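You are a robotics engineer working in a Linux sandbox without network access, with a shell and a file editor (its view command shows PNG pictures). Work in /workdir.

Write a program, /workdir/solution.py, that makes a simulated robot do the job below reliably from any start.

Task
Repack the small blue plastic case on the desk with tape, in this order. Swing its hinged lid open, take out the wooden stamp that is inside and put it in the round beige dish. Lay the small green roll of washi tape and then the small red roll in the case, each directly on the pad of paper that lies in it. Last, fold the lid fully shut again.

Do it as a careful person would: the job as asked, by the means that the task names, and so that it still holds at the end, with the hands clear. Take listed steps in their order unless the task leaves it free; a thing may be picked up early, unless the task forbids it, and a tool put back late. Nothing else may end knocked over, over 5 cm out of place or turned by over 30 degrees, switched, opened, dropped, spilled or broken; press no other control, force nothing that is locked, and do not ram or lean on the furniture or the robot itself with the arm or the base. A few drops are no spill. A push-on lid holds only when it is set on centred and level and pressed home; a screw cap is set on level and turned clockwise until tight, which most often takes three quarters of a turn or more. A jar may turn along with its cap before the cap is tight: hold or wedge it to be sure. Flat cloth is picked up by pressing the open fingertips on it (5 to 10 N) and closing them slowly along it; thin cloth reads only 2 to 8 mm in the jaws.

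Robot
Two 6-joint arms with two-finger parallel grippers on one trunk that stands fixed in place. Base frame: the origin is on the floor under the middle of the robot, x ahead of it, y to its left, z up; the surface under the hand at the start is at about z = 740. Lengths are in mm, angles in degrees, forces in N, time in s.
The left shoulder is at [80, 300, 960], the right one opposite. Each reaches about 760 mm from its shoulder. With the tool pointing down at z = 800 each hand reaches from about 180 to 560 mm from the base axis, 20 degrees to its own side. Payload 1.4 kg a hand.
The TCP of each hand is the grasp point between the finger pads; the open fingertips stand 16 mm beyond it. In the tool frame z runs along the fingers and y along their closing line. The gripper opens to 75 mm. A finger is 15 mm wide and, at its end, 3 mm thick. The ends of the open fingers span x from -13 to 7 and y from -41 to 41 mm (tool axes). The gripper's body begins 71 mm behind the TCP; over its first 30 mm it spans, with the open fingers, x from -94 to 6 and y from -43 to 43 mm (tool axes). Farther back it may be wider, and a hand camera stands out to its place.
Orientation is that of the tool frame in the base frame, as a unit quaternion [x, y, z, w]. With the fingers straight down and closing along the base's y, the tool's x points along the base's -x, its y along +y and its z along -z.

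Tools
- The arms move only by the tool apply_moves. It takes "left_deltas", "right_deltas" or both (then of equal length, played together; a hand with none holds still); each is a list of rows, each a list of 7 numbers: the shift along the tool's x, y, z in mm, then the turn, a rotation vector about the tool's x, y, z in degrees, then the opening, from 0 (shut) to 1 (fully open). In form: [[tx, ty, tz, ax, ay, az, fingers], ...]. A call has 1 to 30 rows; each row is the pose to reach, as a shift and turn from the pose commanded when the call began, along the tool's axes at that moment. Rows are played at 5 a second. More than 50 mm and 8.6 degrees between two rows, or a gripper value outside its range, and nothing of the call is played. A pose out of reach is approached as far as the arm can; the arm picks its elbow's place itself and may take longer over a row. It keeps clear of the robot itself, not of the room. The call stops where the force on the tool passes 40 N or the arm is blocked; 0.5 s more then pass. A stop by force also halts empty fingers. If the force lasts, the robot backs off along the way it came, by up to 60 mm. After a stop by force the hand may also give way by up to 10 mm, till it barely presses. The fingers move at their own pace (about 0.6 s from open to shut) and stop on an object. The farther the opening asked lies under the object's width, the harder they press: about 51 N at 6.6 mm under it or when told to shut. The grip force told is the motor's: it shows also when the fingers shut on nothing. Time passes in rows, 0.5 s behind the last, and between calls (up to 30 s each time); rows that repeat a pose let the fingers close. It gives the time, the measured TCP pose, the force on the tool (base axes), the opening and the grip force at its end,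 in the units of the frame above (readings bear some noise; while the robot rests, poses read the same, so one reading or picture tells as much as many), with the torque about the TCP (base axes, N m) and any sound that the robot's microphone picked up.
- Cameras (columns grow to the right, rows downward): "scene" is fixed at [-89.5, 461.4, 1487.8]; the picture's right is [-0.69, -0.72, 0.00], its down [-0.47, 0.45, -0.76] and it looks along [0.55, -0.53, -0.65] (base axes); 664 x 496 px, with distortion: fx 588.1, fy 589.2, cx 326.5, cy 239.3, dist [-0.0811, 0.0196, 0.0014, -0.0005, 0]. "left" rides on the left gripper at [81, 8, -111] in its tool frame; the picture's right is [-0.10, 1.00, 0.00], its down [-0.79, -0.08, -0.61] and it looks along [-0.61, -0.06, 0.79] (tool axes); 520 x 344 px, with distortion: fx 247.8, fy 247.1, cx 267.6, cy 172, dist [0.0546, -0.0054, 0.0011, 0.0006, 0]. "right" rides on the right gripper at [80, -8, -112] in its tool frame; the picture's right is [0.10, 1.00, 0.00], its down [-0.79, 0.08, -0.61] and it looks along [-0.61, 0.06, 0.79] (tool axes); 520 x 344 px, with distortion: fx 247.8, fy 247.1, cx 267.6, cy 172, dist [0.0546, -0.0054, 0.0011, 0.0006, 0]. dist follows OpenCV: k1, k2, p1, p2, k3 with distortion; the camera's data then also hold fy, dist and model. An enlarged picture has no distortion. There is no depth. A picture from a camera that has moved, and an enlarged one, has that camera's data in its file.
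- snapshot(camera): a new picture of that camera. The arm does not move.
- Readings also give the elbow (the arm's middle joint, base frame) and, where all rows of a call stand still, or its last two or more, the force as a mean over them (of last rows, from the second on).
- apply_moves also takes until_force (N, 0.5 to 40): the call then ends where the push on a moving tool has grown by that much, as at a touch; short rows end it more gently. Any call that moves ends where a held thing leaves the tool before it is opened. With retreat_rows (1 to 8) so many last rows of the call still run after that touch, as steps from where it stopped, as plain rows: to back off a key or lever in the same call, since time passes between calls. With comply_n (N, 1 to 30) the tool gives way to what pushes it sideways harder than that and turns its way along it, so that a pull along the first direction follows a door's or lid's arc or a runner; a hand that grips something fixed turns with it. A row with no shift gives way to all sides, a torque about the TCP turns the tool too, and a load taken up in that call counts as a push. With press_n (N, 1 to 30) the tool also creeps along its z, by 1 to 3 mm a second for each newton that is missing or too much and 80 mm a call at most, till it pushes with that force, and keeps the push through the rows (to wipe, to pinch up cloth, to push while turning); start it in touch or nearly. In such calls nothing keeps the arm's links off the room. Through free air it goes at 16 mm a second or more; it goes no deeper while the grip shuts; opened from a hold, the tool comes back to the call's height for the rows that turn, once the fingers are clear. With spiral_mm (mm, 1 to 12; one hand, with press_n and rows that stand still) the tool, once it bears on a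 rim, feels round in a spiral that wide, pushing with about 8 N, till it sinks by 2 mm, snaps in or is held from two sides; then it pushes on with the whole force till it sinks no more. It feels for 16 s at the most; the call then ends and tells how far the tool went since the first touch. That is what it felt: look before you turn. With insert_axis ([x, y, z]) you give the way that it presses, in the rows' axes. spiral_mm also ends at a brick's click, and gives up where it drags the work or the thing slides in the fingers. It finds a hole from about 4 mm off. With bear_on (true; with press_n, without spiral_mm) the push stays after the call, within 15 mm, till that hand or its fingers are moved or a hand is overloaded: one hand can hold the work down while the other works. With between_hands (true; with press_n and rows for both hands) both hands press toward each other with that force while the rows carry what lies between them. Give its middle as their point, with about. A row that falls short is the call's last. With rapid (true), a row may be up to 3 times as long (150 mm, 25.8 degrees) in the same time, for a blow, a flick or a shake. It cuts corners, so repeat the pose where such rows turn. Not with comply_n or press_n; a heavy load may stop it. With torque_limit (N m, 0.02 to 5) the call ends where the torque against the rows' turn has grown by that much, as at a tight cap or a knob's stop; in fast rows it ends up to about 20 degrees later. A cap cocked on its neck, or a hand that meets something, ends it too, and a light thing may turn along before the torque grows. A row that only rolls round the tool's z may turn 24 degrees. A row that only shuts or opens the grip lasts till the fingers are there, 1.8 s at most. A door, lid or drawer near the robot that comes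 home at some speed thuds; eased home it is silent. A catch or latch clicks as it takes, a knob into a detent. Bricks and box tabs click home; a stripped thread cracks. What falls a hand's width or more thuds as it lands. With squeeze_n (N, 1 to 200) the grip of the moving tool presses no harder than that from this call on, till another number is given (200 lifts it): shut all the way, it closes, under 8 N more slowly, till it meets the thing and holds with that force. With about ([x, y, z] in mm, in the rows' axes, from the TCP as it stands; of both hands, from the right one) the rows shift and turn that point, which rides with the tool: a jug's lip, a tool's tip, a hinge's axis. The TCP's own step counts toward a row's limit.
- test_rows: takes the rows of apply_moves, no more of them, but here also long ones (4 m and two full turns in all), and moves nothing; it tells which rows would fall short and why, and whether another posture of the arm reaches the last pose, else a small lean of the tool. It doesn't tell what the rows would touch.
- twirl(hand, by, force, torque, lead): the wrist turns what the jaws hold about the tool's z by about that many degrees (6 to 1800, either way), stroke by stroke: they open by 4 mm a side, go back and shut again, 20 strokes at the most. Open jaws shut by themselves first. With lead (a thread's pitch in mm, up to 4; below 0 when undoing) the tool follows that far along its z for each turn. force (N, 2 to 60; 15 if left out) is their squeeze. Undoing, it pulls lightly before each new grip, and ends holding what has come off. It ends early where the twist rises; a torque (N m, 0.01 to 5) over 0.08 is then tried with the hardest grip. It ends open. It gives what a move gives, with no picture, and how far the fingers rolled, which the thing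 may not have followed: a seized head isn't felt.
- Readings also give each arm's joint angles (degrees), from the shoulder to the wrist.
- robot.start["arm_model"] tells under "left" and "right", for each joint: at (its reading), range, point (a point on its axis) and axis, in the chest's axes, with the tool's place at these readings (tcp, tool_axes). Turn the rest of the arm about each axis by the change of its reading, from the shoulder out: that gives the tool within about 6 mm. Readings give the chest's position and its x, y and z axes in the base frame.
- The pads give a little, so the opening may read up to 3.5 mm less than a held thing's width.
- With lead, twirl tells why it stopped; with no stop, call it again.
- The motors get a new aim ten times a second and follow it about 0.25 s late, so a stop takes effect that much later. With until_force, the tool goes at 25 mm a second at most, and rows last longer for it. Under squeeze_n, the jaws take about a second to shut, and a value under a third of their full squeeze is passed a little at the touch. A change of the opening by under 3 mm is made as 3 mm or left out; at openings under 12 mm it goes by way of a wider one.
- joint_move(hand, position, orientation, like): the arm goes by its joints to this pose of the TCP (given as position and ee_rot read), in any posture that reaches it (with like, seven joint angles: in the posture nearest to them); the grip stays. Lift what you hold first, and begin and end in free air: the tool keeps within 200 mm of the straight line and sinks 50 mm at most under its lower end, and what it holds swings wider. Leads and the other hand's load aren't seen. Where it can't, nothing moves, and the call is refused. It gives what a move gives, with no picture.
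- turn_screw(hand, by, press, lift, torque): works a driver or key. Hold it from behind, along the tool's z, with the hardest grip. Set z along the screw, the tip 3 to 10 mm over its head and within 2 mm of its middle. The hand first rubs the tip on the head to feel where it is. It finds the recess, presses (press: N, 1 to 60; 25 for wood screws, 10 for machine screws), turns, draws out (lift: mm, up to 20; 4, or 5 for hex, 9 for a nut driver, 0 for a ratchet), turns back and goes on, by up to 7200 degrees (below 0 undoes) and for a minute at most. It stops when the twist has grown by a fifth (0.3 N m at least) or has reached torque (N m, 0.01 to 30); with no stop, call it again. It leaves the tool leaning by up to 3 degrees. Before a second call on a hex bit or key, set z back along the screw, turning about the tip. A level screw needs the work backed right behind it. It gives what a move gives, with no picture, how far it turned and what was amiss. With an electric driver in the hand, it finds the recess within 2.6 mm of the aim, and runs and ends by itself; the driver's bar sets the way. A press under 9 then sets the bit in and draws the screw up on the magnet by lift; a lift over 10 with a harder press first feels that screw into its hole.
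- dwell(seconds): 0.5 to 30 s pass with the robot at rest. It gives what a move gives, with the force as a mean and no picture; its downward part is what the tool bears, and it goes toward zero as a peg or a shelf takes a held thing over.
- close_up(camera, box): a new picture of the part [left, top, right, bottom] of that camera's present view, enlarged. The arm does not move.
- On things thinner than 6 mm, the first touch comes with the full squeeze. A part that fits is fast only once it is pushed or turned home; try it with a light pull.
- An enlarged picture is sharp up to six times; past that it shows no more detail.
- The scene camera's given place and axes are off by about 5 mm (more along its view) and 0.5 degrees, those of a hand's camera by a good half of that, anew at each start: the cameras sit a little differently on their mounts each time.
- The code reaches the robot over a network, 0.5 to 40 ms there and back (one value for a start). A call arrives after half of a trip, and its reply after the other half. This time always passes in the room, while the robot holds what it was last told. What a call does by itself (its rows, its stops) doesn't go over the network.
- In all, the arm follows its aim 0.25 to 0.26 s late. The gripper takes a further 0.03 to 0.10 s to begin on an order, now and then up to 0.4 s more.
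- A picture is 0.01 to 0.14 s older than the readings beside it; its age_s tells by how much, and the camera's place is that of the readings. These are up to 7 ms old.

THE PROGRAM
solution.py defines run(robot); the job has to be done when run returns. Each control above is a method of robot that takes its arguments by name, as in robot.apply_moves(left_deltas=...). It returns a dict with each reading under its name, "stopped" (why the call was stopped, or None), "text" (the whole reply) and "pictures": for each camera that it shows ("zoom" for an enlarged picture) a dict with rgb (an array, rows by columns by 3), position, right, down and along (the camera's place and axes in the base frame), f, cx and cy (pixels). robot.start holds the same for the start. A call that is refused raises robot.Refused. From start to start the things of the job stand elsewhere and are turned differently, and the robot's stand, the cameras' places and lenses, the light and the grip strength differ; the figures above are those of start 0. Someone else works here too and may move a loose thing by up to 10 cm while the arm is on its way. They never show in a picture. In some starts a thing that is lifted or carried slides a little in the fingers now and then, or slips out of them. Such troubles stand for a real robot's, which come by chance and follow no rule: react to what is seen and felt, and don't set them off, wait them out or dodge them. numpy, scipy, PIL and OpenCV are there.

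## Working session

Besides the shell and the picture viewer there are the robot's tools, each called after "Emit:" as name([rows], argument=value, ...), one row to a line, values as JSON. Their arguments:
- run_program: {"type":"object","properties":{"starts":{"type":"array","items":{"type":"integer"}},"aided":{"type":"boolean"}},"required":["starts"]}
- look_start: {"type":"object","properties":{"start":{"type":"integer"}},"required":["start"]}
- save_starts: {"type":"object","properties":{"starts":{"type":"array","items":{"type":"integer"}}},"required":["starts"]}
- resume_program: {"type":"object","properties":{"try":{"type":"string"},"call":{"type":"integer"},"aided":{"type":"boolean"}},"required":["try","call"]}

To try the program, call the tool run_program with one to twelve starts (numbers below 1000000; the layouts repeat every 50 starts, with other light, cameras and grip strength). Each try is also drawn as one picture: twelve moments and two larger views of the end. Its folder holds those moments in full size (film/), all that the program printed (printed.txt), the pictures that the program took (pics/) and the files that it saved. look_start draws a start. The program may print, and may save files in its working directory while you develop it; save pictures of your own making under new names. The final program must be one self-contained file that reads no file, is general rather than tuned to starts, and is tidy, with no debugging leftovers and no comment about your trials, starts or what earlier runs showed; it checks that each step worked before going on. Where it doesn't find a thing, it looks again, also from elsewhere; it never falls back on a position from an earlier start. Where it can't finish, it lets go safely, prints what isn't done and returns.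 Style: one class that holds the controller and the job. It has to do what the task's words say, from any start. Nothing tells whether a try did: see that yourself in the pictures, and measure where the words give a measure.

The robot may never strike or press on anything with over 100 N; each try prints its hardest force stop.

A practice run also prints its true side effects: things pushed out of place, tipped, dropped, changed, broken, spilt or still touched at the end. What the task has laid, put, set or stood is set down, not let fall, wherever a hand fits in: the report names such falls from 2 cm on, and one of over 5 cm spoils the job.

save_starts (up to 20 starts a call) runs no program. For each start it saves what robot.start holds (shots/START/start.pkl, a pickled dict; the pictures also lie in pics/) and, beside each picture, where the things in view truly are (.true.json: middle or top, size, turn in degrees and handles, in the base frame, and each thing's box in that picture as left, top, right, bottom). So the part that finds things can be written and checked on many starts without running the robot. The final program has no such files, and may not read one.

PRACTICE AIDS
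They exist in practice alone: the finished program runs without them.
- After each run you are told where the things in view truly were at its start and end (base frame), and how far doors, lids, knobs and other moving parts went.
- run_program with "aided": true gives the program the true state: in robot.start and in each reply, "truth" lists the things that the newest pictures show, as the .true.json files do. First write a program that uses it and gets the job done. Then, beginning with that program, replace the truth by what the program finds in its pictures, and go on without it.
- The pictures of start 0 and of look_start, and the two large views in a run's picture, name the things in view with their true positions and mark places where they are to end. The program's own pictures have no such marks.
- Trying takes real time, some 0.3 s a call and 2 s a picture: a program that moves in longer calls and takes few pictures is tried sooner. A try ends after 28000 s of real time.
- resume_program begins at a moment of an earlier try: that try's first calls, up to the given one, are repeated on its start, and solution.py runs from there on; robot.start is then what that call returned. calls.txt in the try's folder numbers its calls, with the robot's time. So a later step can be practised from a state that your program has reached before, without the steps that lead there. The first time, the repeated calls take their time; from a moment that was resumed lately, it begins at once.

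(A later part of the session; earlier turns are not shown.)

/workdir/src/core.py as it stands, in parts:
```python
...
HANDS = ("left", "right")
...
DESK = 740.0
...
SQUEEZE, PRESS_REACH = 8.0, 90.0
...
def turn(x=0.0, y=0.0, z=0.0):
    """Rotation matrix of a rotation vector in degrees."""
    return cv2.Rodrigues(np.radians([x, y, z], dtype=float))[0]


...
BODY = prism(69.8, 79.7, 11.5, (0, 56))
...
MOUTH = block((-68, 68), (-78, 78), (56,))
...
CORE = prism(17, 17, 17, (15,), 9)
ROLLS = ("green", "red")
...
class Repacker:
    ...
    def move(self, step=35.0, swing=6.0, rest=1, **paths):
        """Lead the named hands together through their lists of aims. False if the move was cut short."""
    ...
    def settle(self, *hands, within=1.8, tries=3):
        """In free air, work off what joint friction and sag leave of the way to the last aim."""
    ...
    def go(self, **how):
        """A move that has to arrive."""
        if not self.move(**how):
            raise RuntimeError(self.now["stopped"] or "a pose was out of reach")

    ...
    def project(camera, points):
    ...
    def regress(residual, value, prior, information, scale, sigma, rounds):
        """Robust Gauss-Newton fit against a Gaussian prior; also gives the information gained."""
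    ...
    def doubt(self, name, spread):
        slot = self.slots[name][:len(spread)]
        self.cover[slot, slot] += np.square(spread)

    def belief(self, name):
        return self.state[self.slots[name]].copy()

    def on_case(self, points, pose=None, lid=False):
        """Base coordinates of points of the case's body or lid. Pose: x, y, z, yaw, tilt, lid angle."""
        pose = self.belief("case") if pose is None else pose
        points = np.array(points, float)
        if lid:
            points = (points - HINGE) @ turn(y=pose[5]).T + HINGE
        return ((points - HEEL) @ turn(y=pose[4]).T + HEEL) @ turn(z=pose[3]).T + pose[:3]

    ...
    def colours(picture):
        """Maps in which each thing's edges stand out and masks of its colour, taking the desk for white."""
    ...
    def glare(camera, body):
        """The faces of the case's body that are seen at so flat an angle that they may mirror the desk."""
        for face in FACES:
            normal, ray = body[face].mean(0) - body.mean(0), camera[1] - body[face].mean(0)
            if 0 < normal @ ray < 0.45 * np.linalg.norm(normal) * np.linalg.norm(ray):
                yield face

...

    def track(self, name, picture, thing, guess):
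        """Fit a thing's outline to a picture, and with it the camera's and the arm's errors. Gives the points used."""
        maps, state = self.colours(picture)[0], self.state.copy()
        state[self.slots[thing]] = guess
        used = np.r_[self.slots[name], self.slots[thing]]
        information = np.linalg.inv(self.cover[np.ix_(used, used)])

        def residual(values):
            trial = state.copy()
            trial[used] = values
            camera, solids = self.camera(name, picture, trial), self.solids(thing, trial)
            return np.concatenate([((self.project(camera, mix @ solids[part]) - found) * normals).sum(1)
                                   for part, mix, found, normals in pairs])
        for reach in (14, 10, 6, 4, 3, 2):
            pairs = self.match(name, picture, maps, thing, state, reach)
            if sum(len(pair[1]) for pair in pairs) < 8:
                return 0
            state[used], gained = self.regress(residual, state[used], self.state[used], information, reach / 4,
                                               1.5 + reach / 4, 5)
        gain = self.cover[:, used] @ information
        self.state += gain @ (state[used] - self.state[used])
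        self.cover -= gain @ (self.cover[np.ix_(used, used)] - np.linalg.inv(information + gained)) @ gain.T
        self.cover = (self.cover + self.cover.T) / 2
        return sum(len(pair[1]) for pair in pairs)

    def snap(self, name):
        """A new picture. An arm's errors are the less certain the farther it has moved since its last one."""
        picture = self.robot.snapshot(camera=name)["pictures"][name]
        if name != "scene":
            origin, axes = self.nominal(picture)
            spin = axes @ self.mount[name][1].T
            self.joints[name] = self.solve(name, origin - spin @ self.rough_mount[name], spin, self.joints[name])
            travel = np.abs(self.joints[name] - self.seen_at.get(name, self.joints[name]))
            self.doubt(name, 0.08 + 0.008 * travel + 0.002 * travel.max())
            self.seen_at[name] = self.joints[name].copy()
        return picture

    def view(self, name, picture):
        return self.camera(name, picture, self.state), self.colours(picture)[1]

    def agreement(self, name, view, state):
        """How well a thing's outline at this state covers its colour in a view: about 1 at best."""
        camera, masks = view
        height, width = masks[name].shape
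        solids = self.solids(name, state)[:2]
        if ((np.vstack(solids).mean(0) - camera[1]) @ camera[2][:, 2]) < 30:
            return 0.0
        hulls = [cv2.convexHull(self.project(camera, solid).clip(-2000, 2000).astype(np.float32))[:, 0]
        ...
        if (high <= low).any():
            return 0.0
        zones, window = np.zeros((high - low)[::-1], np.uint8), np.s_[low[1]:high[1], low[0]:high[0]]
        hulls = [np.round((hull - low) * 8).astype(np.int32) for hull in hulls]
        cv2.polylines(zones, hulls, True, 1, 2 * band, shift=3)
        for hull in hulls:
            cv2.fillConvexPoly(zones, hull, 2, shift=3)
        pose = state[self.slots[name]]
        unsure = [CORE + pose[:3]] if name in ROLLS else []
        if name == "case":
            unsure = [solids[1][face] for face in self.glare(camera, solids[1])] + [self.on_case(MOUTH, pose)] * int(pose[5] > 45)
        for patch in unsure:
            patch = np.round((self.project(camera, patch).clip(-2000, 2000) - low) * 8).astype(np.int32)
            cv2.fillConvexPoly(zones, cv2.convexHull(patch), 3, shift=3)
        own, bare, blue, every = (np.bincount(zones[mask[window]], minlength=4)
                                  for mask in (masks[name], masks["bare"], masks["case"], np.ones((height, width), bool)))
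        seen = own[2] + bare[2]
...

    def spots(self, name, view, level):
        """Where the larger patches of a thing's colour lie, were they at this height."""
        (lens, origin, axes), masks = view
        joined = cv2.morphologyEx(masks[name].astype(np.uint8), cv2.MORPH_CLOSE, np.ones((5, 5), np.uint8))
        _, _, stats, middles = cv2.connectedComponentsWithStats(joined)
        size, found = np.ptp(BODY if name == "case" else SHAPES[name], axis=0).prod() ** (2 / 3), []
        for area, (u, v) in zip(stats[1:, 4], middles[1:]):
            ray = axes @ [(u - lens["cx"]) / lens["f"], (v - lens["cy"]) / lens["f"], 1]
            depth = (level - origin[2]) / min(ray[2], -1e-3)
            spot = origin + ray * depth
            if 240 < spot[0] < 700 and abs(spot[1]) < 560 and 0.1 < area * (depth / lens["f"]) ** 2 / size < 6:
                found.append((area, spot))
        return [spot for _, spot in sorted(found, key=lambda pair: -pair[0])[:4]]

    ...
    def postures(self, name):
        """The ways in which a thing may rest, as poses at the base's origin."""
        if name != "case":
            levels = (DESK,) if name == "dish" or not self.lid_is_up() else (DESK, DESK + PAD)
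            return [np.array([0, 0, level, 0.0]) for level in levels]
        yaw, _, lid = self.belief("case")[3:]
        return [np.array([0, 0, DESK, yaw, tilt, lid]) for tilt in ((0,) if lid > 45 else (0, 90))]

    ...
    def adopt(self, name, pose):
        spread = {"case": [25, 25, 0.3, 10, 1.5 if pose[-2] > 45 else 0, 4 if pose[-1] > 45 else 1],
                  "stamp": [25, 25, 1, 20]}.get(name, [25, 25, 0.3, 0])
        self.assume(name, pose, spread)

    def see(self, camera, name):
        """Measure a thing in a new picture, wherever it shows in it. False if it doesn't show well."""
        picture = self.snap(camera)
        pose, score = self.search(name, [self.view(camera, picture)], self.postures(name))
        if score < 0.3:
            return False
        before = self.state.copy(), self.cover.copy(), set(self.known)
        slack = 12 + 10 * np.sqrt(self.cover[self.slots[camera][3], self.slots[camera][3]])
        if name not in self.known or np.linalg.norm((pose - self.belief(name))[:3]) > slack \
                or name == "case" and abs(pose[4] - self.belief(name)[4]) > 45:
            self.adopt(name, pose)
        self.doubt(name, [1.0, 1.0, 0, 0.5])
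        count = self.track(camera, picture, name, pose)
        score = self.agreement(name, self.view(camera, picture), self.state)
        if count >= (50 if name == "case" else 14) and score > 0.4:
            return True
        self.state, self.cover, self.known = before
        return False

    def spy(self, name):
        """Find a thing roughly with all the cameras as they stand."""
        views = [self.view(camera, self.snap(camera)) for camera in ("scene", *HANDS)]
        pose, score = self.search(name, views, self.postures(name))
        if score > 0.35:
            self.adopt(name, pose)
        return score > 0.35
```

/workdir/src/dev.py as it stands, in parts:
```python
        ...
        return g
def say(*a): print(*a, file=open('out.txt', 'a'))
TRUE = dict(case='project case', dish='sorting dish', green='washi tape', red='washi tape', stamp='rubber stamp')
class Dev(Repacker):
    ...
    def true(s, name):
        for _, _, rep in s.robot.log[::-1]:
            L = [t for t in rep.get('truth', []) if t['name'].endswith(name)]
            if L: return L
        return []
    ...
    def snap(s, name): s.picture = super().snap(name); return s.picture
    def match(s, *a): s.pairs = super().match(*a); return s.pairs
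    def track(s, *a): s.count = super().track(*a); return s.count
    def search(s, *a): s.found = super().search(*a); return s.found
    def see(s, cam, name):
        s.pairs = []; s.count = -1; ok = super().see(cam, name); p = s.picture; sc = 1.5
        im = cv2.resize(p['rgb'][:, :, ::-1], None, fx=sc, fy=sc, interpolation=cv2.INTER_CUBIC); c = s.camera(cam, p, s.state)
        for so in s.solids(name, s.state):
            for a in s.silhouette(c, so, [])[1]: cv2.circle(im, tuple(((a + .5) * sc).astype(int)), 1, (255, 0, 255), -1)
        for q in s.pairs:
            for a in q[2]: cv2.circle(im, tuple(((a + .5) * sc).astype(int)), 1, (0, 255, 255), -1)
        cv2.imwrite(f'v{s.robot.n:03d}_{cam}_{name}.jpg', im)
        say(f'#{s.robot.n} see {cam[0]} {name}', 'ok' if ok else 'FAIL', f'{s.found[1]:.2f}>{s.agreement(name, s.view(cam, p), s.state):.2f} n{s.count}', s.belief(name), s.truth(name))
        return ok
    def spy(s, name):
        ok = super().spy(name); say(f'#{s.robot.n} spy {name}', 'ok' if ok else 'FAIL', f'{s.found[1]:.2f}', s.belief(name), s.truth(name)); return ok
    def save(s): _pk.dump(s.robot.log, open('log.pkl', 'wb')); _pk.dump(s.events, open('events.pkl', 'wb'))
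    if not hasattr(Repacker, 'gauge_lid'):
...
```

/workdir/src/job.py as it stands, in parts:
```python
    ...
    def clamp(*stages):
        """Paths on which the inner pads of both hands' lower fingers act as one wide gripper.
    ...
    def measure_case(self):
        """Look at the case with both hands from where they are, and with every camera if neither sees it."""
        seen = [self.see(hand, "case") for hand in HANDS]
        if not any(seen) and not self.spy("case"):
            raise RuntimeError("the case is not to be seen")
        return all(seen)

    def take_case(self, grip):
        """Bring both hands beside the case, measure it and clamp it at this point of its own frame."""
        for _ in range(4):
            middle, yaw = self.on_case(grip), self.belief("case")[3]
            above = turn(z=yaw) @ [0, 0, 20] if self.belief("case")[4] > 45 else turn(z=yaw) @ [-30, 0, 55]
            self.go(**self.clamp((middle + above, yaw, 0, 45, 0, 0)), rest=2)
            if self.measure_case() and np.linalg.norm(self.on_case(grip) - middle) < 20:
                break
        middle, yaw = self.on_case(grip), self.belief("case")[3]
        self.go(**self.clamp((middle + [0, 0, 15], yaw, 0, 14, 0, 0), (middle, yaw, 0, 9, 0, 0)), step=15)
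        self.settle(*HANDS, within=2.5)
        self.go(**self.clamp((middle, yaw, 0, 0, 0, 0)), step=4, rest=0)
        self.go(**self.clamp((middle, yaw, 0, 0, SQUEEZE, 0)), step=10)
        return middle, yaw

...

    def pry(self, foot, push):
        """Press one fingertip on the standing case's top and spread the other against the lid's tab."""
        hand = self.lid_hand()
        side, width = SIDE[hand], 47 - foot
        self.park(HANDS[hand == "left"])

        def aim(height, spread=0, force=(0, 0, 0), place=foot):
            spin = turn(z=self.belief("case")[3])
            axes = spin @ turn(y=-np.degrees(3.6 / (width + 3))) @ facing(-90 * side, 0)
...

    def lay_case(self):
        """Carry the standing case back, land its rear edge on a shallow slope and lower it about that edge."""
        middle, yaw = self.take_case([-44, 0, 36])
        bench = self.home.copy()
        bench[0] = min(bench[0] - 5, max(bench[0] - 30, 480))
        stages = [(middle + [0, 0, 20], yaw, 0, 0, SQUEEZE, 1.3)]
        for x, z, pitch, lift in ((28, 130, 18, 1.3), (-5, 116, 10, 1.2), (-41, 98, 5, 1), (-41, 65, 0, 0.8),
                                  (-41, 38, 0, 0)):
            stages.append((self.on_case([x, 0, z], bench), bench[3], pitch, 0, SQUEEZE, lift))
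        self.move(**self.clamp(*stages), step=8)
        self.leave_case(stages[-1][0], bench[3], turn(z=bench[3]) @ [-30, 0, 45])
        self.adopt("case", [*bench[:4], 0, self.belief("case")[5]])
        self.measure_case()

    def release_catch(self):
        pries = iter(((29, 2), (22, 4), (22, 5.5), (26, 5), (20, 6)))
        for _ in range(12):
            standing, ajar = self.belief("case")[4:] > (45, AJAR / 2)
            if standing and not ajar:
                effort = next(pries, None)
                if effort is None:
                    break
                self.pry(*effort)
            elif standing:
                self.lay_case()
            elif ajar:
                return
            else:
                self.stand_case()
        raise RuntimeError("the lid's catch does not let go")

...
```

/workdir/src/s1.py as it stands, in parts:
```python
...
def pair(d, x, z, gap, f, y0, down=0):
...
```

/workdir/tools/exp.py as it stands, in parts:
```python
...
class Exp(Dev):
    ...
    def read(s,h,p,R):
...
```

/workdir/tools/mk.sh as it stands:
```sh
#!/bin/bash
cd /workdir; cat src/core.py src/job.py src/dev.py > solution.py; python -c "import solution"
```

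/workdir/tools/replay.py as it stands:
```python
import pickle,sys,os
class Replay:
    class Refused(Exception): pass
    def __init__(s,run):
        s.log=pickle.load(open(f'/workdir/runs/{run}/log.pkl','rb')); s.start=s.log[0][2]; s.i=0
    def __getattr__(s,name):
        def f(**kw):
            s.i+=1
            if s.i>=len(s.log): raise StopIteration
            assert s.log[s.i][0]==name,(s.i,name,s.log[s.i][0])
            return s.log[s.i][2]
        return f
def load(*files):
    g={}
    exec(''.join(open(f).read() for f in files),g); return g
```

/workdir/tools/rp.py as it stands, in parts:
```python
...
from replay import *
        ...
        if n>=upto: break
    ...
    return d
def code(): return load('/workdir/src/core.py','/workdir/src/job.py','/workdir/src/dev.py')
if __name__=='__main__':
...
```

```bash
cd /workdir; R=runs/036_start1; S=runs/036_start7; python tools/sheet.py view/s.jpg 3 560 $R/v005* $R/v007* $R/v009* $R/v011* $R/v034* $S/v051* $S/v052* $R/v101* $R/v107*; grep -A22 "^#44 see" $S/out.txt | cut -c1-170
```

```text
#44 see r case ok 0.91>0.91 n166 [288.  -23.3 740.   -1.3  90.4   2.6] dpiv [ 0.9  4.7 -0.4] dtab [ 1.6  4.5 -0.6] lid 2.6
  #45 69.7 l tcp [393.3  47.7 890. ] err [-1.8 -0.3 -1.5] defl 5 F [-0.7, 0.8, 2.5] w 74.9 0.1
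  #45 69.7 r tcp [ 390.2 -100.6  890.3] err [-1.4 -1.1 -1.2] defl 5 F [-1.2, -0.5, 1.4] w 74.9 0.0
  #46 70.9 l tcp [393.7  40.3 890.3] err [-1.2  1.4 -1.2] defl 4 F [-4.2, 1.1, -0.3] w 74.9 0.0
  #46 70.9 r tcp [388.2 -92.3 889.5] err [-3.7 -1.7 -2.1] defl 4 F [-2.5, -1.6, 0.0] w 74.9 0.1
  #47 72.6 l tcp [394.5  40.8 889.3] err [-0.4  1.8 -2.3] defl 34 F [0.9, 8.0, 1.3] w 74.9 0.2
  #47 72.6 r tcp [388.3 -92.6 887.5] err [-3.6 -2.1 -4.1] defl 31 F [-2.3, -9.2, 0.5] w 74.9 0.9
  #49 81.3 l tcp [444.   41.4 865.2] err [31.7  5.2 49.4] defl 54 F [-1.1, 16.7, 14.8] w 75.1 0.1
  #49 81.3 r tcp [453.2 -97.5 866. ] err [40.3 -4.2 50.2] defl 61 F [0.2, -15.0, 15.0] w 74.9 1.5
  #50 84.7 l tcp [378.   77.8 863.7] err [-4.  -3.3  2.9] defl 4 F [2.9, -0.4, -1.2] w 74.9 0.0
  #50 84.7 r tcp [ 380.2 -135.8  862.6] err [-3.   2.6  1.8] defl 3 F [3.9, 0.6, -0.9] w 74.9 0.1
#51 see l case FAIL 0.70>0.49 n55 [455.  -28.3 740.    0.3   0.    2.6] dpiv [49.  4. 30.] dtab [-30.8   5.3 -93.4] lid 2.6
#52 see r case FAIL 0.55>0.36 n36 [455.  -28.3 740.    0.3   0.    2.6] dpiv [49.  4. 30.] dtab [-30.8   5.3 -93.4] lid 2.6
#55 spy case ok 0.61 [357.2  -6.1 740.   -1.2  90.    2.6] dpiv [  6.2  23.4 -29. ] dtab [ 82.8  25.2 -12.2] lid 2.6
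== lay_case
  #56 88.3 l tcp [463.5 102.1 912.6] err [-0.5  0.6  0.9] defl 3 F [-5.6, 0.6, -0.2] w 74.9 0.1
  #56 88.3 r tcp [ 456.6 -118.8  911.3] err [-3.  -0.9 -0.5] defl 4 F [-4.8, -0.6, -0.7] w 74.9 0.0
#57 see l case FAIL 0.03>-0.53 n-1 [357.2  -6.1 740.   -1.2  90.    2.6] dpiv [ 55.2  24.4 -59. ] dtab [210.8  28.2  80.8] lid 2.6
#58 see r case FAIL 0.05>-0.57 n-1 [357.2  -6.1 740.   -1.2  90.    2.6] dpiv [ 55.2  24.4 -59. ] dtab [210.8  28.2  80.8] lid 2.6
#61 spy case FAIL 0.34 [357.2  -6.1 740.   -1.2  90.    2.6] dpiv [ 55.2  24.4 -59. ] dtab [210.8  28.2  80.8] lid 2.6
e "solution.py", line 1036, in f
    say('==', name, *[x for x in a if isinstance(x, (str, int, float))]); return getattr(Repacker, name)(s, *a, **k)
                                                                                 ~~~~~~~~~~~~~~~~~~~~~~~^^^^^^^^^^^^
```

View /workdir/view/s.jpg

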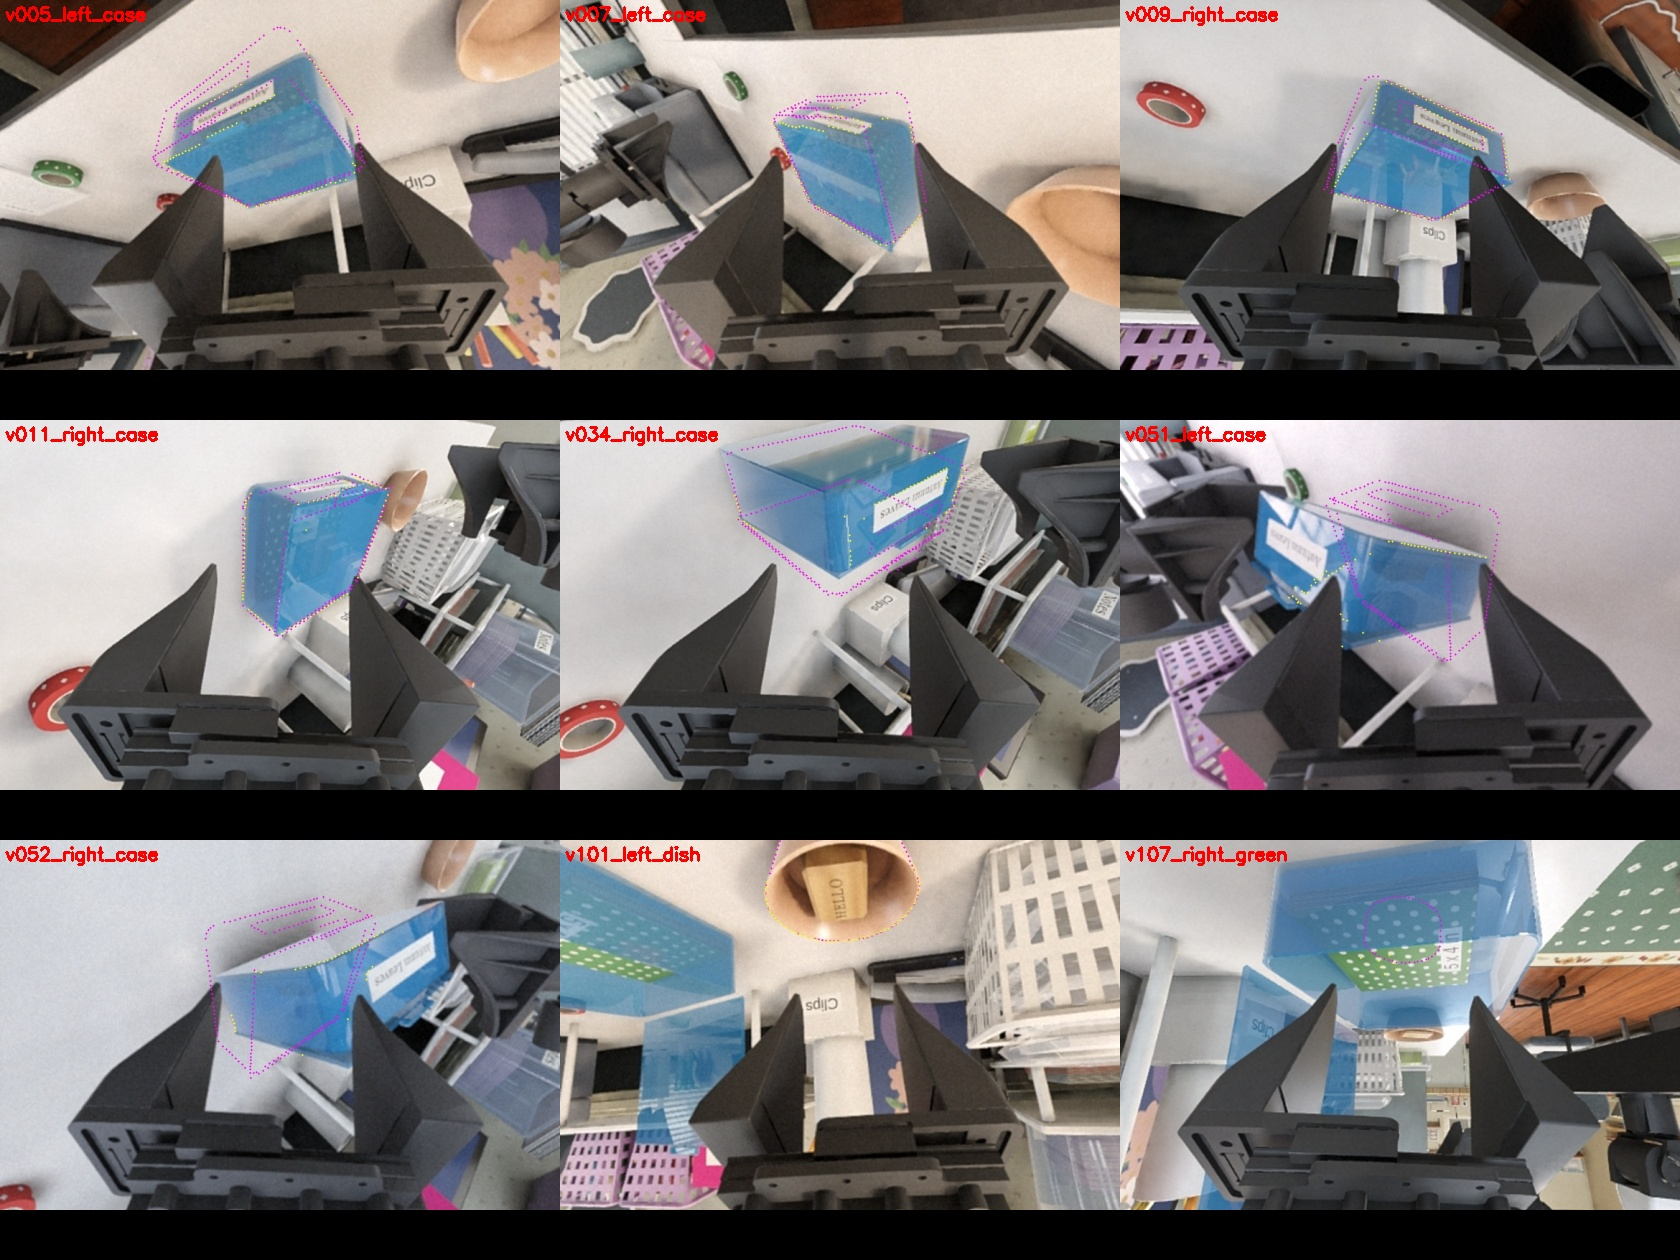

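```bash
cd /workdir; python - <<'E'
s=open('src/core.py').read()
s=s.replace("< 0.45 * np.linalg.norm(normal)","< 0.36 * np.linalg.norm(normal)")
old=s[s.index('''        unsure = [CORE'''):s.index('    def spots(self')]
new='''        patches = [(CORE + pose[:3], 3)] if name in ROLLS else []
        if name == "case":
            patches = [(solids[1][face], 4) for face in self.glare(camera, solids[1])]
            patches += [(self.on_case(MOUTH, pose), 3)] if pose[5] > 45 else []
        for patch, zone in patches:
            patch = np.round((self.project(camera, patch).clip(-2000, 2000) - low) * 8).astype(np.int32)
            cv2.fillConvexPoly(zones, cv2.convexHull(patch), zone, shift=3)
        own, bare, blue, every = (np.bincount(zones[mask[window]], minlength=5)
                                  for mask in (masks[name], masks["bare"], masks["case"], np.ones((height, width), bool)))
        seen = own[2] + own[4] + bare[2]
        cover = (own[2] + own[4] - own[1] - 0.5 * bare[2]) / (seen + 0.5 * max(area - seen - every[3], 0) + 1)
        return cover * min(1.0, 2.5 * (bare[1] + blue[1]) / (every[1] + 1)) if cover > 0 else cover

'''
s=s.replace(old,new)
old=s[s.index('    def track(self'):s.index('    def snap(self')]
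new='''    def track(self, name, picture, maps, thing, guess):
        """Fit a thing's outline to a picture, and with it the camera's and the arm's errors.

        Gives the fit's merit, the number of outline points that lie on an edge, the new state and its covariance.
        """
        state = self.state.copy()
        state[self.slots[thing]] = guess
        used = np.r_[self.slots[name], self.slots[thing]]
        information = np.linalg.inv(self.cover[np.ix_(used, used)])

        def residual(values):
            trial = state.copy()
            trial[used] = values
            camera, solids = self.camera(name, picture, trial), self.solids(thing, trial)
            return np.concatenate([((self.project(camera, mix @ solids[part]) - found) * normals).sum(1)
                                   for part, mix, found, normals in pairs])
        for reach in (14, 10, 6, 4, 3, 2):
            pairs = self.match(name, picture, maps, thing, state, reach)
            if sum(len(pair[1]) for pair in pairs) < 8:
                return -np.inf, 0, self.state, self.cover
            state[used], gained = self.regress(residual, state[used], self.state[used], information, reach / 4,
                                               1.5 + reach / 4, 5)
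        hits, change = np.exp(-0.5 * residual(state[used]) ** 2).sum(), state[used] - self.state[used]
        gain = self.cover[:, used] @ information
        cover = self.cover - gain @ (self.cover[np.ix_(used, used)] - np.linalg.inv(information + gained)) @ gain.T
        return hits - 0.5 * change @ information @ change, hits, self.state + gain @ change, (cover + cover.T) / 2

'''
s=s.replace(old,new)
old=s[s.index('    def see(self'):s.index('    def spy(self')]
new='''    def see(self, camera, name):
        """Measure a thing in a new picture, wherever it shows in it. False if it doesn't show well."""
        picture = self.snap(camera)
        maps = self.colours(picture)[0]
        pose, score = self.search(name, [self.view(camera, picture)], self.postures(name))
        if score < 0.3:
            return False
        before, fits = (self.state.copy(), self.cover.copy(), set(self.known)), []
        if name in self.known:
            self.doubt(name, [1.0, 1.0, 0, 0.5])
            fits = [self.track(camera, picture, maps, name, guess) for guess in (self.belief(name), pose)]
        self.adopt(name, pose)
        for nudge in np.array([[0, 0], [12, 0], [-12, 0], [0, 12], [0, -12]])[:5 if name == "case" else 1]:
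            merit, *rest = self.track(camera, picture, maps, name, pose + np.pad(nudge, (0, len(pose) - 2)))
            fits.append((merit - 6 - 0.05 * abs(merit), *rest))
        _, hits, self.state, self.cover = max(fits, key=lambda fit: fit[0])
        if hits >= (60 if name == "case" else 12) and self.agreement(name, self.view(camera, picture), self.state) > 0.4:
            return True
        self.state, self.cover, self.known = before
        return False

'''
s=s.replace(old,new)
open('src/core.py','w').write(s)
s=open('src/dev.py').read()
s=s.replace('''    def match(s, *a): s.pairs = super().match(*a); return s.pairs
    def track(s, *a): s.count = super().track(*a); return s.count
''','''    def track(s, *a): r = super().track(*a); s.fits.append(f'{r[0]:.0f}/{r[1]:.0f}'); return r
''')
s=s.replace("s.pairs = []; s.count = -1; ok","s.fits = []; ok")
s=s.replace("for q in s.pairs:","for q in s.match(cam, p, s.colours(p)[0], name, s.state, 2):")
s=s.replace("n{s.count}'","[{\" \".join(s.fits)}]'").replace('''{" ".join(s.fits)}''','''{FITS(s)}''').replace("def say(*a)","def FITS(s): return ' '.join(s.fits)\ndef say(*a)")
open('src/dev.py','w').write(s)
E
time python tools/rp.py 036_start1 036_start7 | cut -c1-210
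```

```text
036_start1
#3 spy case ok 0.64 [464.9  25.6 740.    0.    0.    0. ] dpiv [4.9 5.6 0. ] dtab [4.9 5.6 0. ] lid -0.0
#5 see l case ok 0.83>0.83 [91/92 112/112 113/113 105/106 107/108 89/91 105/105] [468.8  20.5 740.    2.7  -0.    0.1] dpiv [ 8.7  4.  -0. ] dtab [ 8.9 -3.1  0.3] lid -0.0
#7 see l case ok 0.81>0.85 [90/91 89/91 91/93 91/93 48/48 92/94 44/45] [466.6  15.4 740.    0.6   0.    0.3] dpiv [ 6.6 -3.8 -0. ] dtab [ 6.7 -5.5  0.7] lid -0.0
#9 see r case ok 0.82>0.80 [96/96 104/105 105/105 95/96 104/104 104/105 95/96] [465.1  15.8 740.    0.2  -0.    0.2] dpiv [ 5.1 -3.9 -0. ] dtab [ 5.1 -4.5  0.4] lid -0.0
#11 see r case ok 0.95>0.95 [85/86 85/85 75/76 76/77 58/60 75/76 75/76] [464.3  15.4 740.   -0.3  -0.    0.1] dpiv [ 4.3 -5.  -0. ] dtab [ 4.3 -4.3  0.1] lid -0.0
#13 see l case ok 0.84>0.82 [119/119 119/119 119/119 119/119 119/119 119/119 119/119] [463.9  16.1 740.   -0.1  -0.    0. ] dpiv [ 3.9 -4.  -0. ] dtab [ 3.9 -3.8  0.1] lid -0.0
#14 see r case ok 0.95>0.93 [93/94 93/94 76/76 95/96 98/98 76/76 97/97] [462.6  15.7 740.   -0.2   0.    0. ] dpiv [ 2.6 -4.6  0. ] dtab [ 2.6 -4.   0. ] lid -0.0
#22 see l case ok 0.79>0.78 [13/13 17/25 117/117 117/117 117/117 117/117 118/118] [480.4  38.  740.   -7.    0.    0. ] dpiv [ 3.8 -1.8 -0. ] dtab [ 3.9 -1.8  0.1] lid -0.0
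#23 see r case ok 0.92>0.93 [86/88 87/88 88/88 90/90 46/47 88/89 88/89] [481.9  38.3 740.   -6.9  -0.   -0.1] dpiv [ 5.4 -1.3 -0. ] dtab [ 5.5 -1.5 -0.4] lid -0.0
#25 see l case ok 0.88>0.82 [121/121 121/121 121/121 121/121 121/121 122/122 122/122] [481.1  38.4 740.   -6.7  -0.   -0.1] dpiv [ 4.6 -1.  -0. ] dtab [ 4.7 -1.7 -0.3] lid -0.0
#26 see r case ok 0.92>0.90 [101/102 100/101 75/75 75/75 53/54 77/77 76/76] [479.9  38.  740.   -6.8  -0.   -0.1] dpiv [ 3.4 -1.5 -0. ] dtab [ 3.5 -1.9 -0.2] lid -0.0
#33 see l case ok 0.73>0.72 [146/146 146/146 146/146 146/146 146/146 146/146 146/146] [275.1  44.7 740.    1.4  90.4  -0.4] dpiv [ 2.1  0.7 -0.4] dtab [ 2.2  0.7 -0.4] lid -0.0
#34 see r case ok 0.68>0.64 [112/114 112/114 119/120 64/64 120/121 119/120 119/120] [277.4  43.8 740.    0.7  90.2  -0.4] dpiv [ 4.3 -1.5 -0.2] dtab [ 3.8 -1.5 -0.2] lid -0.0
#37 see l case ok 0.55>0.55 [117/118 117/118 119/119 118/118 119/119 119/119 119/119] [277.4  43.5 740.    0.7  90.2  -0.2] dpiv [ 4.3 -2.  -0.2] dtab [ 4.3 -2.  -0.2] lid -0.0
#39 see l case ok 0.55>0.54 [88/88 88/88 87/87 24/25 88/88 87/87 88/88] [277.7  43.2 740.    0.6  90.2  -0.2] dpiv [ 4.7 -2.4 -0.2] dtab [ 4.7 -2.3 -0.2] lid -0.0
#49 see l case ok 0.46>0.51 [98/98 98/98 118/119 121/125 118/119 117/118 118/119] [276.9  42.3 740.    1.   90.1   2.3] dpiv [ 3.9 -2.6 -0.1] dtab [ 3.3 -2.5 -0.3] lid 2.6
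#52 see l case ok 0.71>0.70 [142/143 143/144 145/145 145/145 145/145 145/145 145/145] [276.2  42.8 740.    1.2  90.3   2.6] dpiv [ 3.2 -1.6 -0.3] dtab [ 3.6 -1.5 -0.5] lid 2.6
#53 see r case ok 0.75>0.74 [142/143 142/143 145/145 145/145 144/145 144/145 144/145] [276.3  43.3 740.    0.5  89.7   2.5] dpiv [ 3.3 -2.5  0.4] dtab [ 2.  -2.5  0.2] lid 2.6
#60 see l case ok 0.91>0.89 [98/98 98/99 98/99 49/49 98/98 99/99 98/98] [427.8  22.7 740.    8.8  -0.    2.8] dpiv [ 2.  -3.3 -0. ] dtab [ 1.9 -2.8  0.1] lid 2.6
#61 see r case ok 0.91>0.89 [96/97 96/96 73/74 61/61 74/75 73/74 75/75] [429.1  22.4 740.    8.8  -0.    2.9] dpiv [ 3.2 -3.6 -0. ] dtab [ 3.2 -3.3  0.4] lid 2.6
#64 see l case ok 0.72>0.66 [160/160 46/55 51/56 52/56 36/38 69/74 55/60] [429.   22.  740.    9.1  -0.    2.9] dpiv [ 3.1 -3.6 -0. ] dtab [ 3.2 -4.   0.5] lid 2.6
#74 see l case ok 0.89>0.77 [151/152 151/152 151/152 72/80 56/56 151/152 96/96] [432.4  24.9 740.1   8.8  -0.   91.1] dpiv [ 0.5 -2.   0.1] dtab [ 2.4 -1.4  0. ] lid 90.1
#78 spy dish ok 0.81 [430.1 248.2 740.    0. ] d [0.1 4.2 0. ] yaw -64.0 tilt 0
#80 see l case ok 0.95>0.94 [169/169 169/169 169/169 87/89 101/101 168/168 102/104] [432.4  24.9 740.1   8.8  -0.   91.2] dpiv [ 0.6 -2.1  0.1] dtab [ 2.7 -1.4  0. ] lid 90.1
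#81 see l stamp ok 0.89>0.87 [21/21] [474.2  37.1 755.9   6.7] d [ 3.2 -1.9 -0.1] yaw -171.0 tilt 0
#83 see l stamp ok 0.91>0.91 [34/34 34/34 37/37] [474.6  37.5 755.9   8.1] d [ 3.6 -1.5 -0.1] yaw -171.0 tilt 0
#85 see l stamp ok 0.91>0.91 [32/33 32/33 28/29] [475.   38.8 755.9   8. ] d [ 4.  -0.2 -0.1] yaw -171.0 tilt 0
#90 see l dish ok 0.81>0.85 [48/49 48/49 48/49] [434.9 243.7 740.   -0. ] d [ 4.9 -0.3 -0. ] yaw -64.0 tilt 0
#92 see l dish ok 0.85>0.85 [60/62 60/62 61/62] [434.3 241.1 740.    0. ] d [ 4.3 -2.9 -0. ] yaw -64.0 tilt 0
#101 see l dish ok 0.78>0.77 [50/50 50/50 51/51] [433.9 241.2 740.   -0. ] d [ 5.9 -0.8 -0. ] yaw -61.0 tilt 0
#105 spy green ok 0.50 [485.1   2.1 756.    0. ] d [-49.9 225.1  16. ] yaw 105.0 tilt 0
#107 see r green FAIL 0.55>-0.06 [-inf/0 -inf/0 -inf/0] [485.1   2.1 756.    0. ] d [-49.9 225.1  16. ] yaw 105.0 tilt 0

036_start7
#3 spy case ok 0.66 [460.7 -31.4 740.    0.    0.    0. ] dpiv [ 0.7 -1.4  0. ] dtab [ 0.7 -1.4  0. ] lid -0.0
#5 see l case ok 0.85>0.84 [130/130 122/122 123/123 121/122 125/125 127/127 121/121] [460.3 -33.9 740.    0.9  -0.   -0.1] dpiv [ 0.2 -2.7 -0. ] dtab [ 0.3 -5.1 -0.2] lid -0.0
#7 see l case ok 0.95>0.93 [109/109 109/110 87/87 80/80 111/111 86/86 84/84] [459.8 -32.5 740.    0.8  -0.    0.1] dpiv [-0.2 -1.5 -0. ] dtab [-0.2 -3.5  0.2] lid -0.0
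#9 see r case ok 0.82>0.83 [130/131 130/131 130/130 129/129 130/130 129/129 129/129] [462.2 -28.7 740.    0.9  -0.   -0. ] dpiv [ 2.2  2.4 -0. ] dtab [ 2.2  0.1 -0.1] lid -0.0
#11 see r case ok 0.95>0.93 [108/108 108/108 109/110 77/77 110/111 80/81 92/92] [461.1 -28.7 740.    0.4  -0.   -0.2] dpiv [1.1 1.8 0. ] dtab [ 1.1  0.8 -0.5] lid -0.0
#13 see l case ok 0.93>0.82 [122/123 122/123 122/122 122/122 121/122 122/122 122/122] [460.8 -28.9 740.    0.5   0.   -0.1] dpiv [0.8 1.7 0. ] dtab [ 0.8  0.5 -0.4] lid -0.0
#14 see r case ok 0.92>0.83 [112/113 113/113 115/115 114/115 114/115 115/115 115/115] [460.1 -28.4 740.    0.3   0.   -0.1] dpiv [0.1 1.9 0. ] dtab [ 0.1  1.2 -0.3] lid -0.0
#22 see l case ok 0.76>0.75 [145/146 145/146 145/146 145/146 145/146 145/146 145/146] [287.5 -24.2 740.   -1.   90.5  -0.6] dpiv [ 0.4  4.7 -0.5] dtab [ 0.1  4.7 -0.5] lid -0.0
#23 see r case ok 0.71>0.69 [136/139 136/139 144/144 142/143 144/144 144/144 144/144] [287.9 -25.6 740.   -1.8  90.5  -0.5] dpiv [ 0.8  1.6 -0.4] dtab [ 0.7  1.5 -0.4] lid -0.0
#26 see r case ok 0.62>0.64 [117/118 117/118 120/120 120/120 120/120 120/120 120/120] [288.5 -24.6 740.   -1.7  90.5  -0.3] dpiv [ 1.4  2.7 -0.4] dtab [ 1.8  2.7 -0.4] lid -0.0
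#28 see r case ok 0.64>0.62 [115/119 115/119 121/122 121/122 45/48 82/83 121/122] [289.7 -25.  740.   -1.8  90.4  -0.3] dpiv [ 2.6  2.  -0.4] dtab [ 2.9  2.  -0.4] lid -0.0
#40 see r case ok 0.52>0.55 [112/112 112/112 77/78 92/95 135/136 91/91 111/111] [288.2 -24.  740.   -1.4  90.5  -1.1] dpiv [ 1.1  3.8 -0.5] dtab [-7.3  3.8 -0.5] lid 2.6
#43 see l case ok 0.78>0.77 [147/147 147/147 150/150 150/151 150/151 151/151 150/150] [287.9 -23.9 740.1  -1.2  90.5   2.5] dpiv [ 0.8  4.5 -0.4] dtab [ 1.5  4.3 -0.6] lid 2.6
#44 see r case ok 0.72>0.70 [143/143 143/143 146/146 146/146 146/146 146/146 146/146] [288.3 -23.1 740.1  -1.4  90.4   2.5] dpiv [ 1.2  4.7 -0.3] dtab [ 1.7  4.5 -0.5] lid 2.6
#51 see l case FAIL 0.65>0.12 [8/9 7/8 31/32 31/32 18/18 35/35 33/34] [455.  -28.3 740.    0.3   0.    2.6] dpiv [49.  4. 30.] dtab [-30.8   5.3 -93.4] lid 2.6
#52 see r case FAIL 0.64>0.03 [12/13 11/12 23/24 23/24 26/26 33/35 21/22] [455.  -28.3 740.    0.3   0.    2.6] dpiv [49.  4. 30.] dtab [-30.8   5.3 -93.4] lid 2.6
#55 spy case ok 0.61 [346.4  -2.4 740.   -7.3  90.    2.6] dpiv [ -5.6  13.6 -29. ] dtab [ 71.   14.6 -12.2] lid 2.6
#57 see l case FAIL 0.04>-0.27 [] [346.4  -2.4 740.   -7.3  90.    2.6] dpiv [ 43.4  14.6 -59. ] dtab [199.   17.6  80.8] lid 2.6
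#58 see r case FAIL 0.08>-0.20 [] [346.4  -2.4 740.   -7.3  90.    2.6] dpiv [ 43.4  14.6 -59. ] dtab [199.   17.6  80.8] lid 2.6
#61 spy case FAIL 0.23 [346.4  -2.4 740.   -7.3  90.    2.6] dpiv [ 43.4  14.6 -59. ] dtab [199.   17.6  80.8] lid 2.6

real	0m34.297s
user	0m33.789s
sys	0m0.615s
```

```bash
cd /workdir; python - <<'E'
s=open('src/job.py').read()
old=s[s.index('    def take_case'):s.index('    def pry(')]
new='''    def take_case(self, grip, pitch):
        """Bring both hands beside the case, measure it and clamp it at this point of its own frame."""
        for _ in range(4):
            middle, yaw = self.on_case(grip), self.belief("case")[3]
            above = turn(z=yaw) @ [0, 0, 20] if self.belief("case")[4] > 45 else turn(z=yaw) @ [-30, 0, 55]
            self.go(**self.clamp((middle + above, yaw, 0, 45, 0, 0)), rest=2)
            if self.measure_case() and np.linalg.norm(self.on_case(grip) - middle) < 20:
                break
        middle, yaw = self.on_case(grip), self.belief("case")[3]
        self.go(**self.clamp((middle + [0, 0, 15], yaw, pitch, 14, 0, 0), (middle, yaw, pitch, 9, 0, 0)), step=15)
        self.settle(*HANDS, within=2.5)
        self.go(**self.clamp((middle, yaw, pitch, 0, 0, 0)), step=4, rest=0)
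        self.go(**self.clamp((middle, yaw, pitch, 0, SQUEEZE, 0)), step=10)
        return middle, yaw

    def leave_case(self, middle, yaw, pitch, away):
        for _ in range(3):
            if self.move(**self.clamp((middle + [0, 0, 3], yaw, pitch, 0, 0, 0), (middle + [0, 0, 12], yaw, pitch, 15, 0, 0),
                                      (middle + away, yaw, 0, 45, 0, 0)), step=12, rest=2):
                break

    def carry_case(self, stages):
        return self.move(**self.clamp(*[(at, yaw, pitch, 0, SQUEEZE, lift) for at, yaw, pitch, lift in stages]), step=7)

    def stand_case(self):
        """Stand the case on its back, where a press from above holds it against the pull on the catch."""
        middle, yaw = self.take_case([-44, 0, 24], 8)
        if self.home is None:
            self.home = self.belief("case")
        spot = np.array([max(self.anchor[0] - 70, 350), middle[1], DESK + 115])
        self.carry_case([(middle + turn(z=yaw) @ [-6, 0, 46], yaw, 5, 0.7), (middle + turn(z=yaw) @ [-16, 0, 81], yaw, 0, 0.7),
                         (spot + [-15, 0, 20], 0, -8, 1.3), (spot + [-15, 0, 3], 0, -10, 0), (spot, 0, -10, -1)])
        self.leave_case(spot, 0, -10, [0, 0, 20])
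        self.adopt("case", [spot[0] - 94, spot[1], DESK, 0, 90, 0])
        self.measure_case()

'''
s=s.replace(old,new)
old=s[s.index('    def lay_case'):s.index('    def release_catch')]
new='''    def lay_case(self):
        """Carry the standing case back, land its rear edge and lower it about that edge."""
        middle, yaw = self.take_case([-44, 0, 36], -10)
        bench = self.home.copy()
        bench[0] = min(bench[0] - 5, max(bench[0] - 30, 480))
        stages = [(middle + [0, 0, 18], yaw, -10, 1.3)]
        for x, z, pitch, lift in ((28, 130, 25, 1.3), (12, 120, 25, 0.5), (-12, 116, 22, 0), (-38, 108, 16, 0),
                                  (-60, 95, 8, 0), (-72, 78, 0, 0.3), (-64, 55, 0, 0.6), (-41, 38, 0, 0)):
            stages.append((self.on_case([x, 0, z], bench), bench[3], pitch, lift))
        self.carry_case(stages)
        self.leave_case(stages[-1][0], bench[3], 0, turn(z=bench[3]) @ [-30, 0, 45])
        self.adopt("case", [*bench[:4], 0, self.belief("case")[5]])
        self.measure_case()

'''
s=s.replace(old,new)
open('src/job.py','w').write(s)
s=open('src/core.py').read()
s=s.replace("4 if pose[-1] > 45 else 1]","4 if pose[-1] > 45 else 0]")
s=s.replace('''    def view(self, name, picture):
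        return self.camera(name, picture, self.state), self.colours(picture)[1]
''','''    def view(self, name, picture):
        """A camera and the colour masks of its picture; the pad in the case may be coloured like a roll."""
        camera, masks = self.camera(name, picture, self.state), self.colours(picture)[1]
        if "case" in self.known:
            outside = np.ones(masks["bare"].shape, np.uint8)
            outline = self.project(camera, self.on_case(BODY)).clip(-2000, 2000).astype(np.int32)
            cv2.fillConvexPoly(outside, cv2.convexHull(outline), 0)
            masks["green"] &= outside > 0
        return camera, masks
''')
open('src/core.py','w').write(s)
s=open('src/dev.py').read()
s=s.replace("    def save(s)",'''    def peek(s, tag):
        s.robot.snapshot(camera='scene'); s.robot.snapshot(camera='left') if not s.true_now('case lid') else None
        t = s.true('case lid')[0]; p = np.array(t['pivot']); v = np.array(t['handles'][0]) - p
        say(f"  PEEK {tag} piv {p} tilt+lid {np.degrees(np.arctan2(v[2], -v[0])):.0f} lid {t['now']}")
    def true_now(s, name): return [t for t in s.robot.log[-1][2].get('truth', []) if t['name'].endswith(name)]
    def carry_case(s, stages):
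        if not PEEK: return super().carry_case(stages)
        for st in stages: super().carry_case([st]); s.peek(np.array(st[0]))
    def save(s)''').replace("def FITS(s)","PEEK = True\ndef FITS(s)")
open('src/dev.py','w').write(s)
E
tools/mk.sh
```

```text
(no output)
```

Emit:
run_program(starts=[7], aided=true)

```text
start 7: the program ran to its end; ended at 203 s after 142 calls; force stops 0; side effects: none; picture: runs/037_start7/film.png
truly, at the start (base frame, mm): autumn leaves project case lid middle [459.0, -30.0, 798.0], turned to -0.0 degrees (shut 0.0, open 170.0); rubber stamp middle [460.0, -30.0, 771.0], turned -180.0 degrees; sorting dish middle [366.0, 309.0, 758.0], turned -75.0 degrees; washi tape middle [420.0, -322.0, 747.0], turned -137.0 degrees; paper pad middle [460.0, -30.0, 750.0], turned -90.0 degrees; washi tape middle [562.0, -321.0, 747.0], turned 113.0 degrees; sequin packet middle [536.0, 385.0, 875.0], turned 179.0 degrees; sequin packet middle [532.0, 387.0, 846.0], turned 180.0 degrees; sequin packet middle [536.0, 386.0, 817.0], turned 178.0 degrees; sequin packet middle [531.0, 393.0, 788.0], turned -179.0 degrees; basket middle [535.0, 390.0, 802.0], turned -90.0 degrees; class card middle [400.0, -430.0, 741.0], turned -180.0 degrees; sequin packet middle [532.0, 389.0, 759.0], turned -178.0 degrees; stapler arm middle [635.0, 239.0, 781.0], turned to -0.0 degrees (shut 0.0, open 9.0); stapler middle [635.0, 240.0, 756.0], turned -100.0 degrees; gel pen middle [655.0, -209.0, 979.0], turned -31.0 degrees
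truly, at the end (base frame, mm): autumn leaves project case lid middle [566.0, -29.0, 847.0], turned to 135.4 degrees (shut 0.0, open 170.0); rubber stamp middle [479.0, -50.0, 771.0], turned -171.0 degrees; sorting dish middle [359.0, 311.0, 758.0], turned -73.0 degrees; washi tape middle [452.0, -21.0, 778.0], turned -43.0 degrees; paper pad middle [448.0, -46.0, 750.0], turned -83.0 degrees; washi tape middle [562.0, -321.0, 747.0], turned 113.0 degrees; sequin packet middle [536.0, 385.0, 875.0], turned 179.0 degrees; class card middle [400.0, -430.0, 741.0], turned 180.0 degrees; sequin packet middle [532.0, 387.0, 846.0], turned 180.0 degrees; sequin packet middle [536.0, 386.0, 817.0], turned 178.0 degrees; basket middle [535.0, 390.0, 802.0], turned -90.0 degrees; sequin packet middle [531.0, 393.0, 788.0], turned -179.0 degrees; sequin packet middle [532.0, 389.0, 759.0], turned -178.0 degrees; stapler arm middle [635.0, 239.0, 781.0], turned to -0.0 degrees (shut 0.0, open 9.0); coloured pencil middle [648.0, 114.0, 910.0], turned -176.0 degrees; coloured pencil middle [646.0, 98.0, 910.0], turned -117.0 degrees
truly, parts that move: autumn leaves project case lid turns from 0 (shut) to 170 (open) degrees: -0 at the start, -0 to 135.4 on the way, 135.4 at the end; stapler arm turns from 0 (shut) to 9 (open) degrees: -0 at the start, -0 to -0 on the way, -0 at the end
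```

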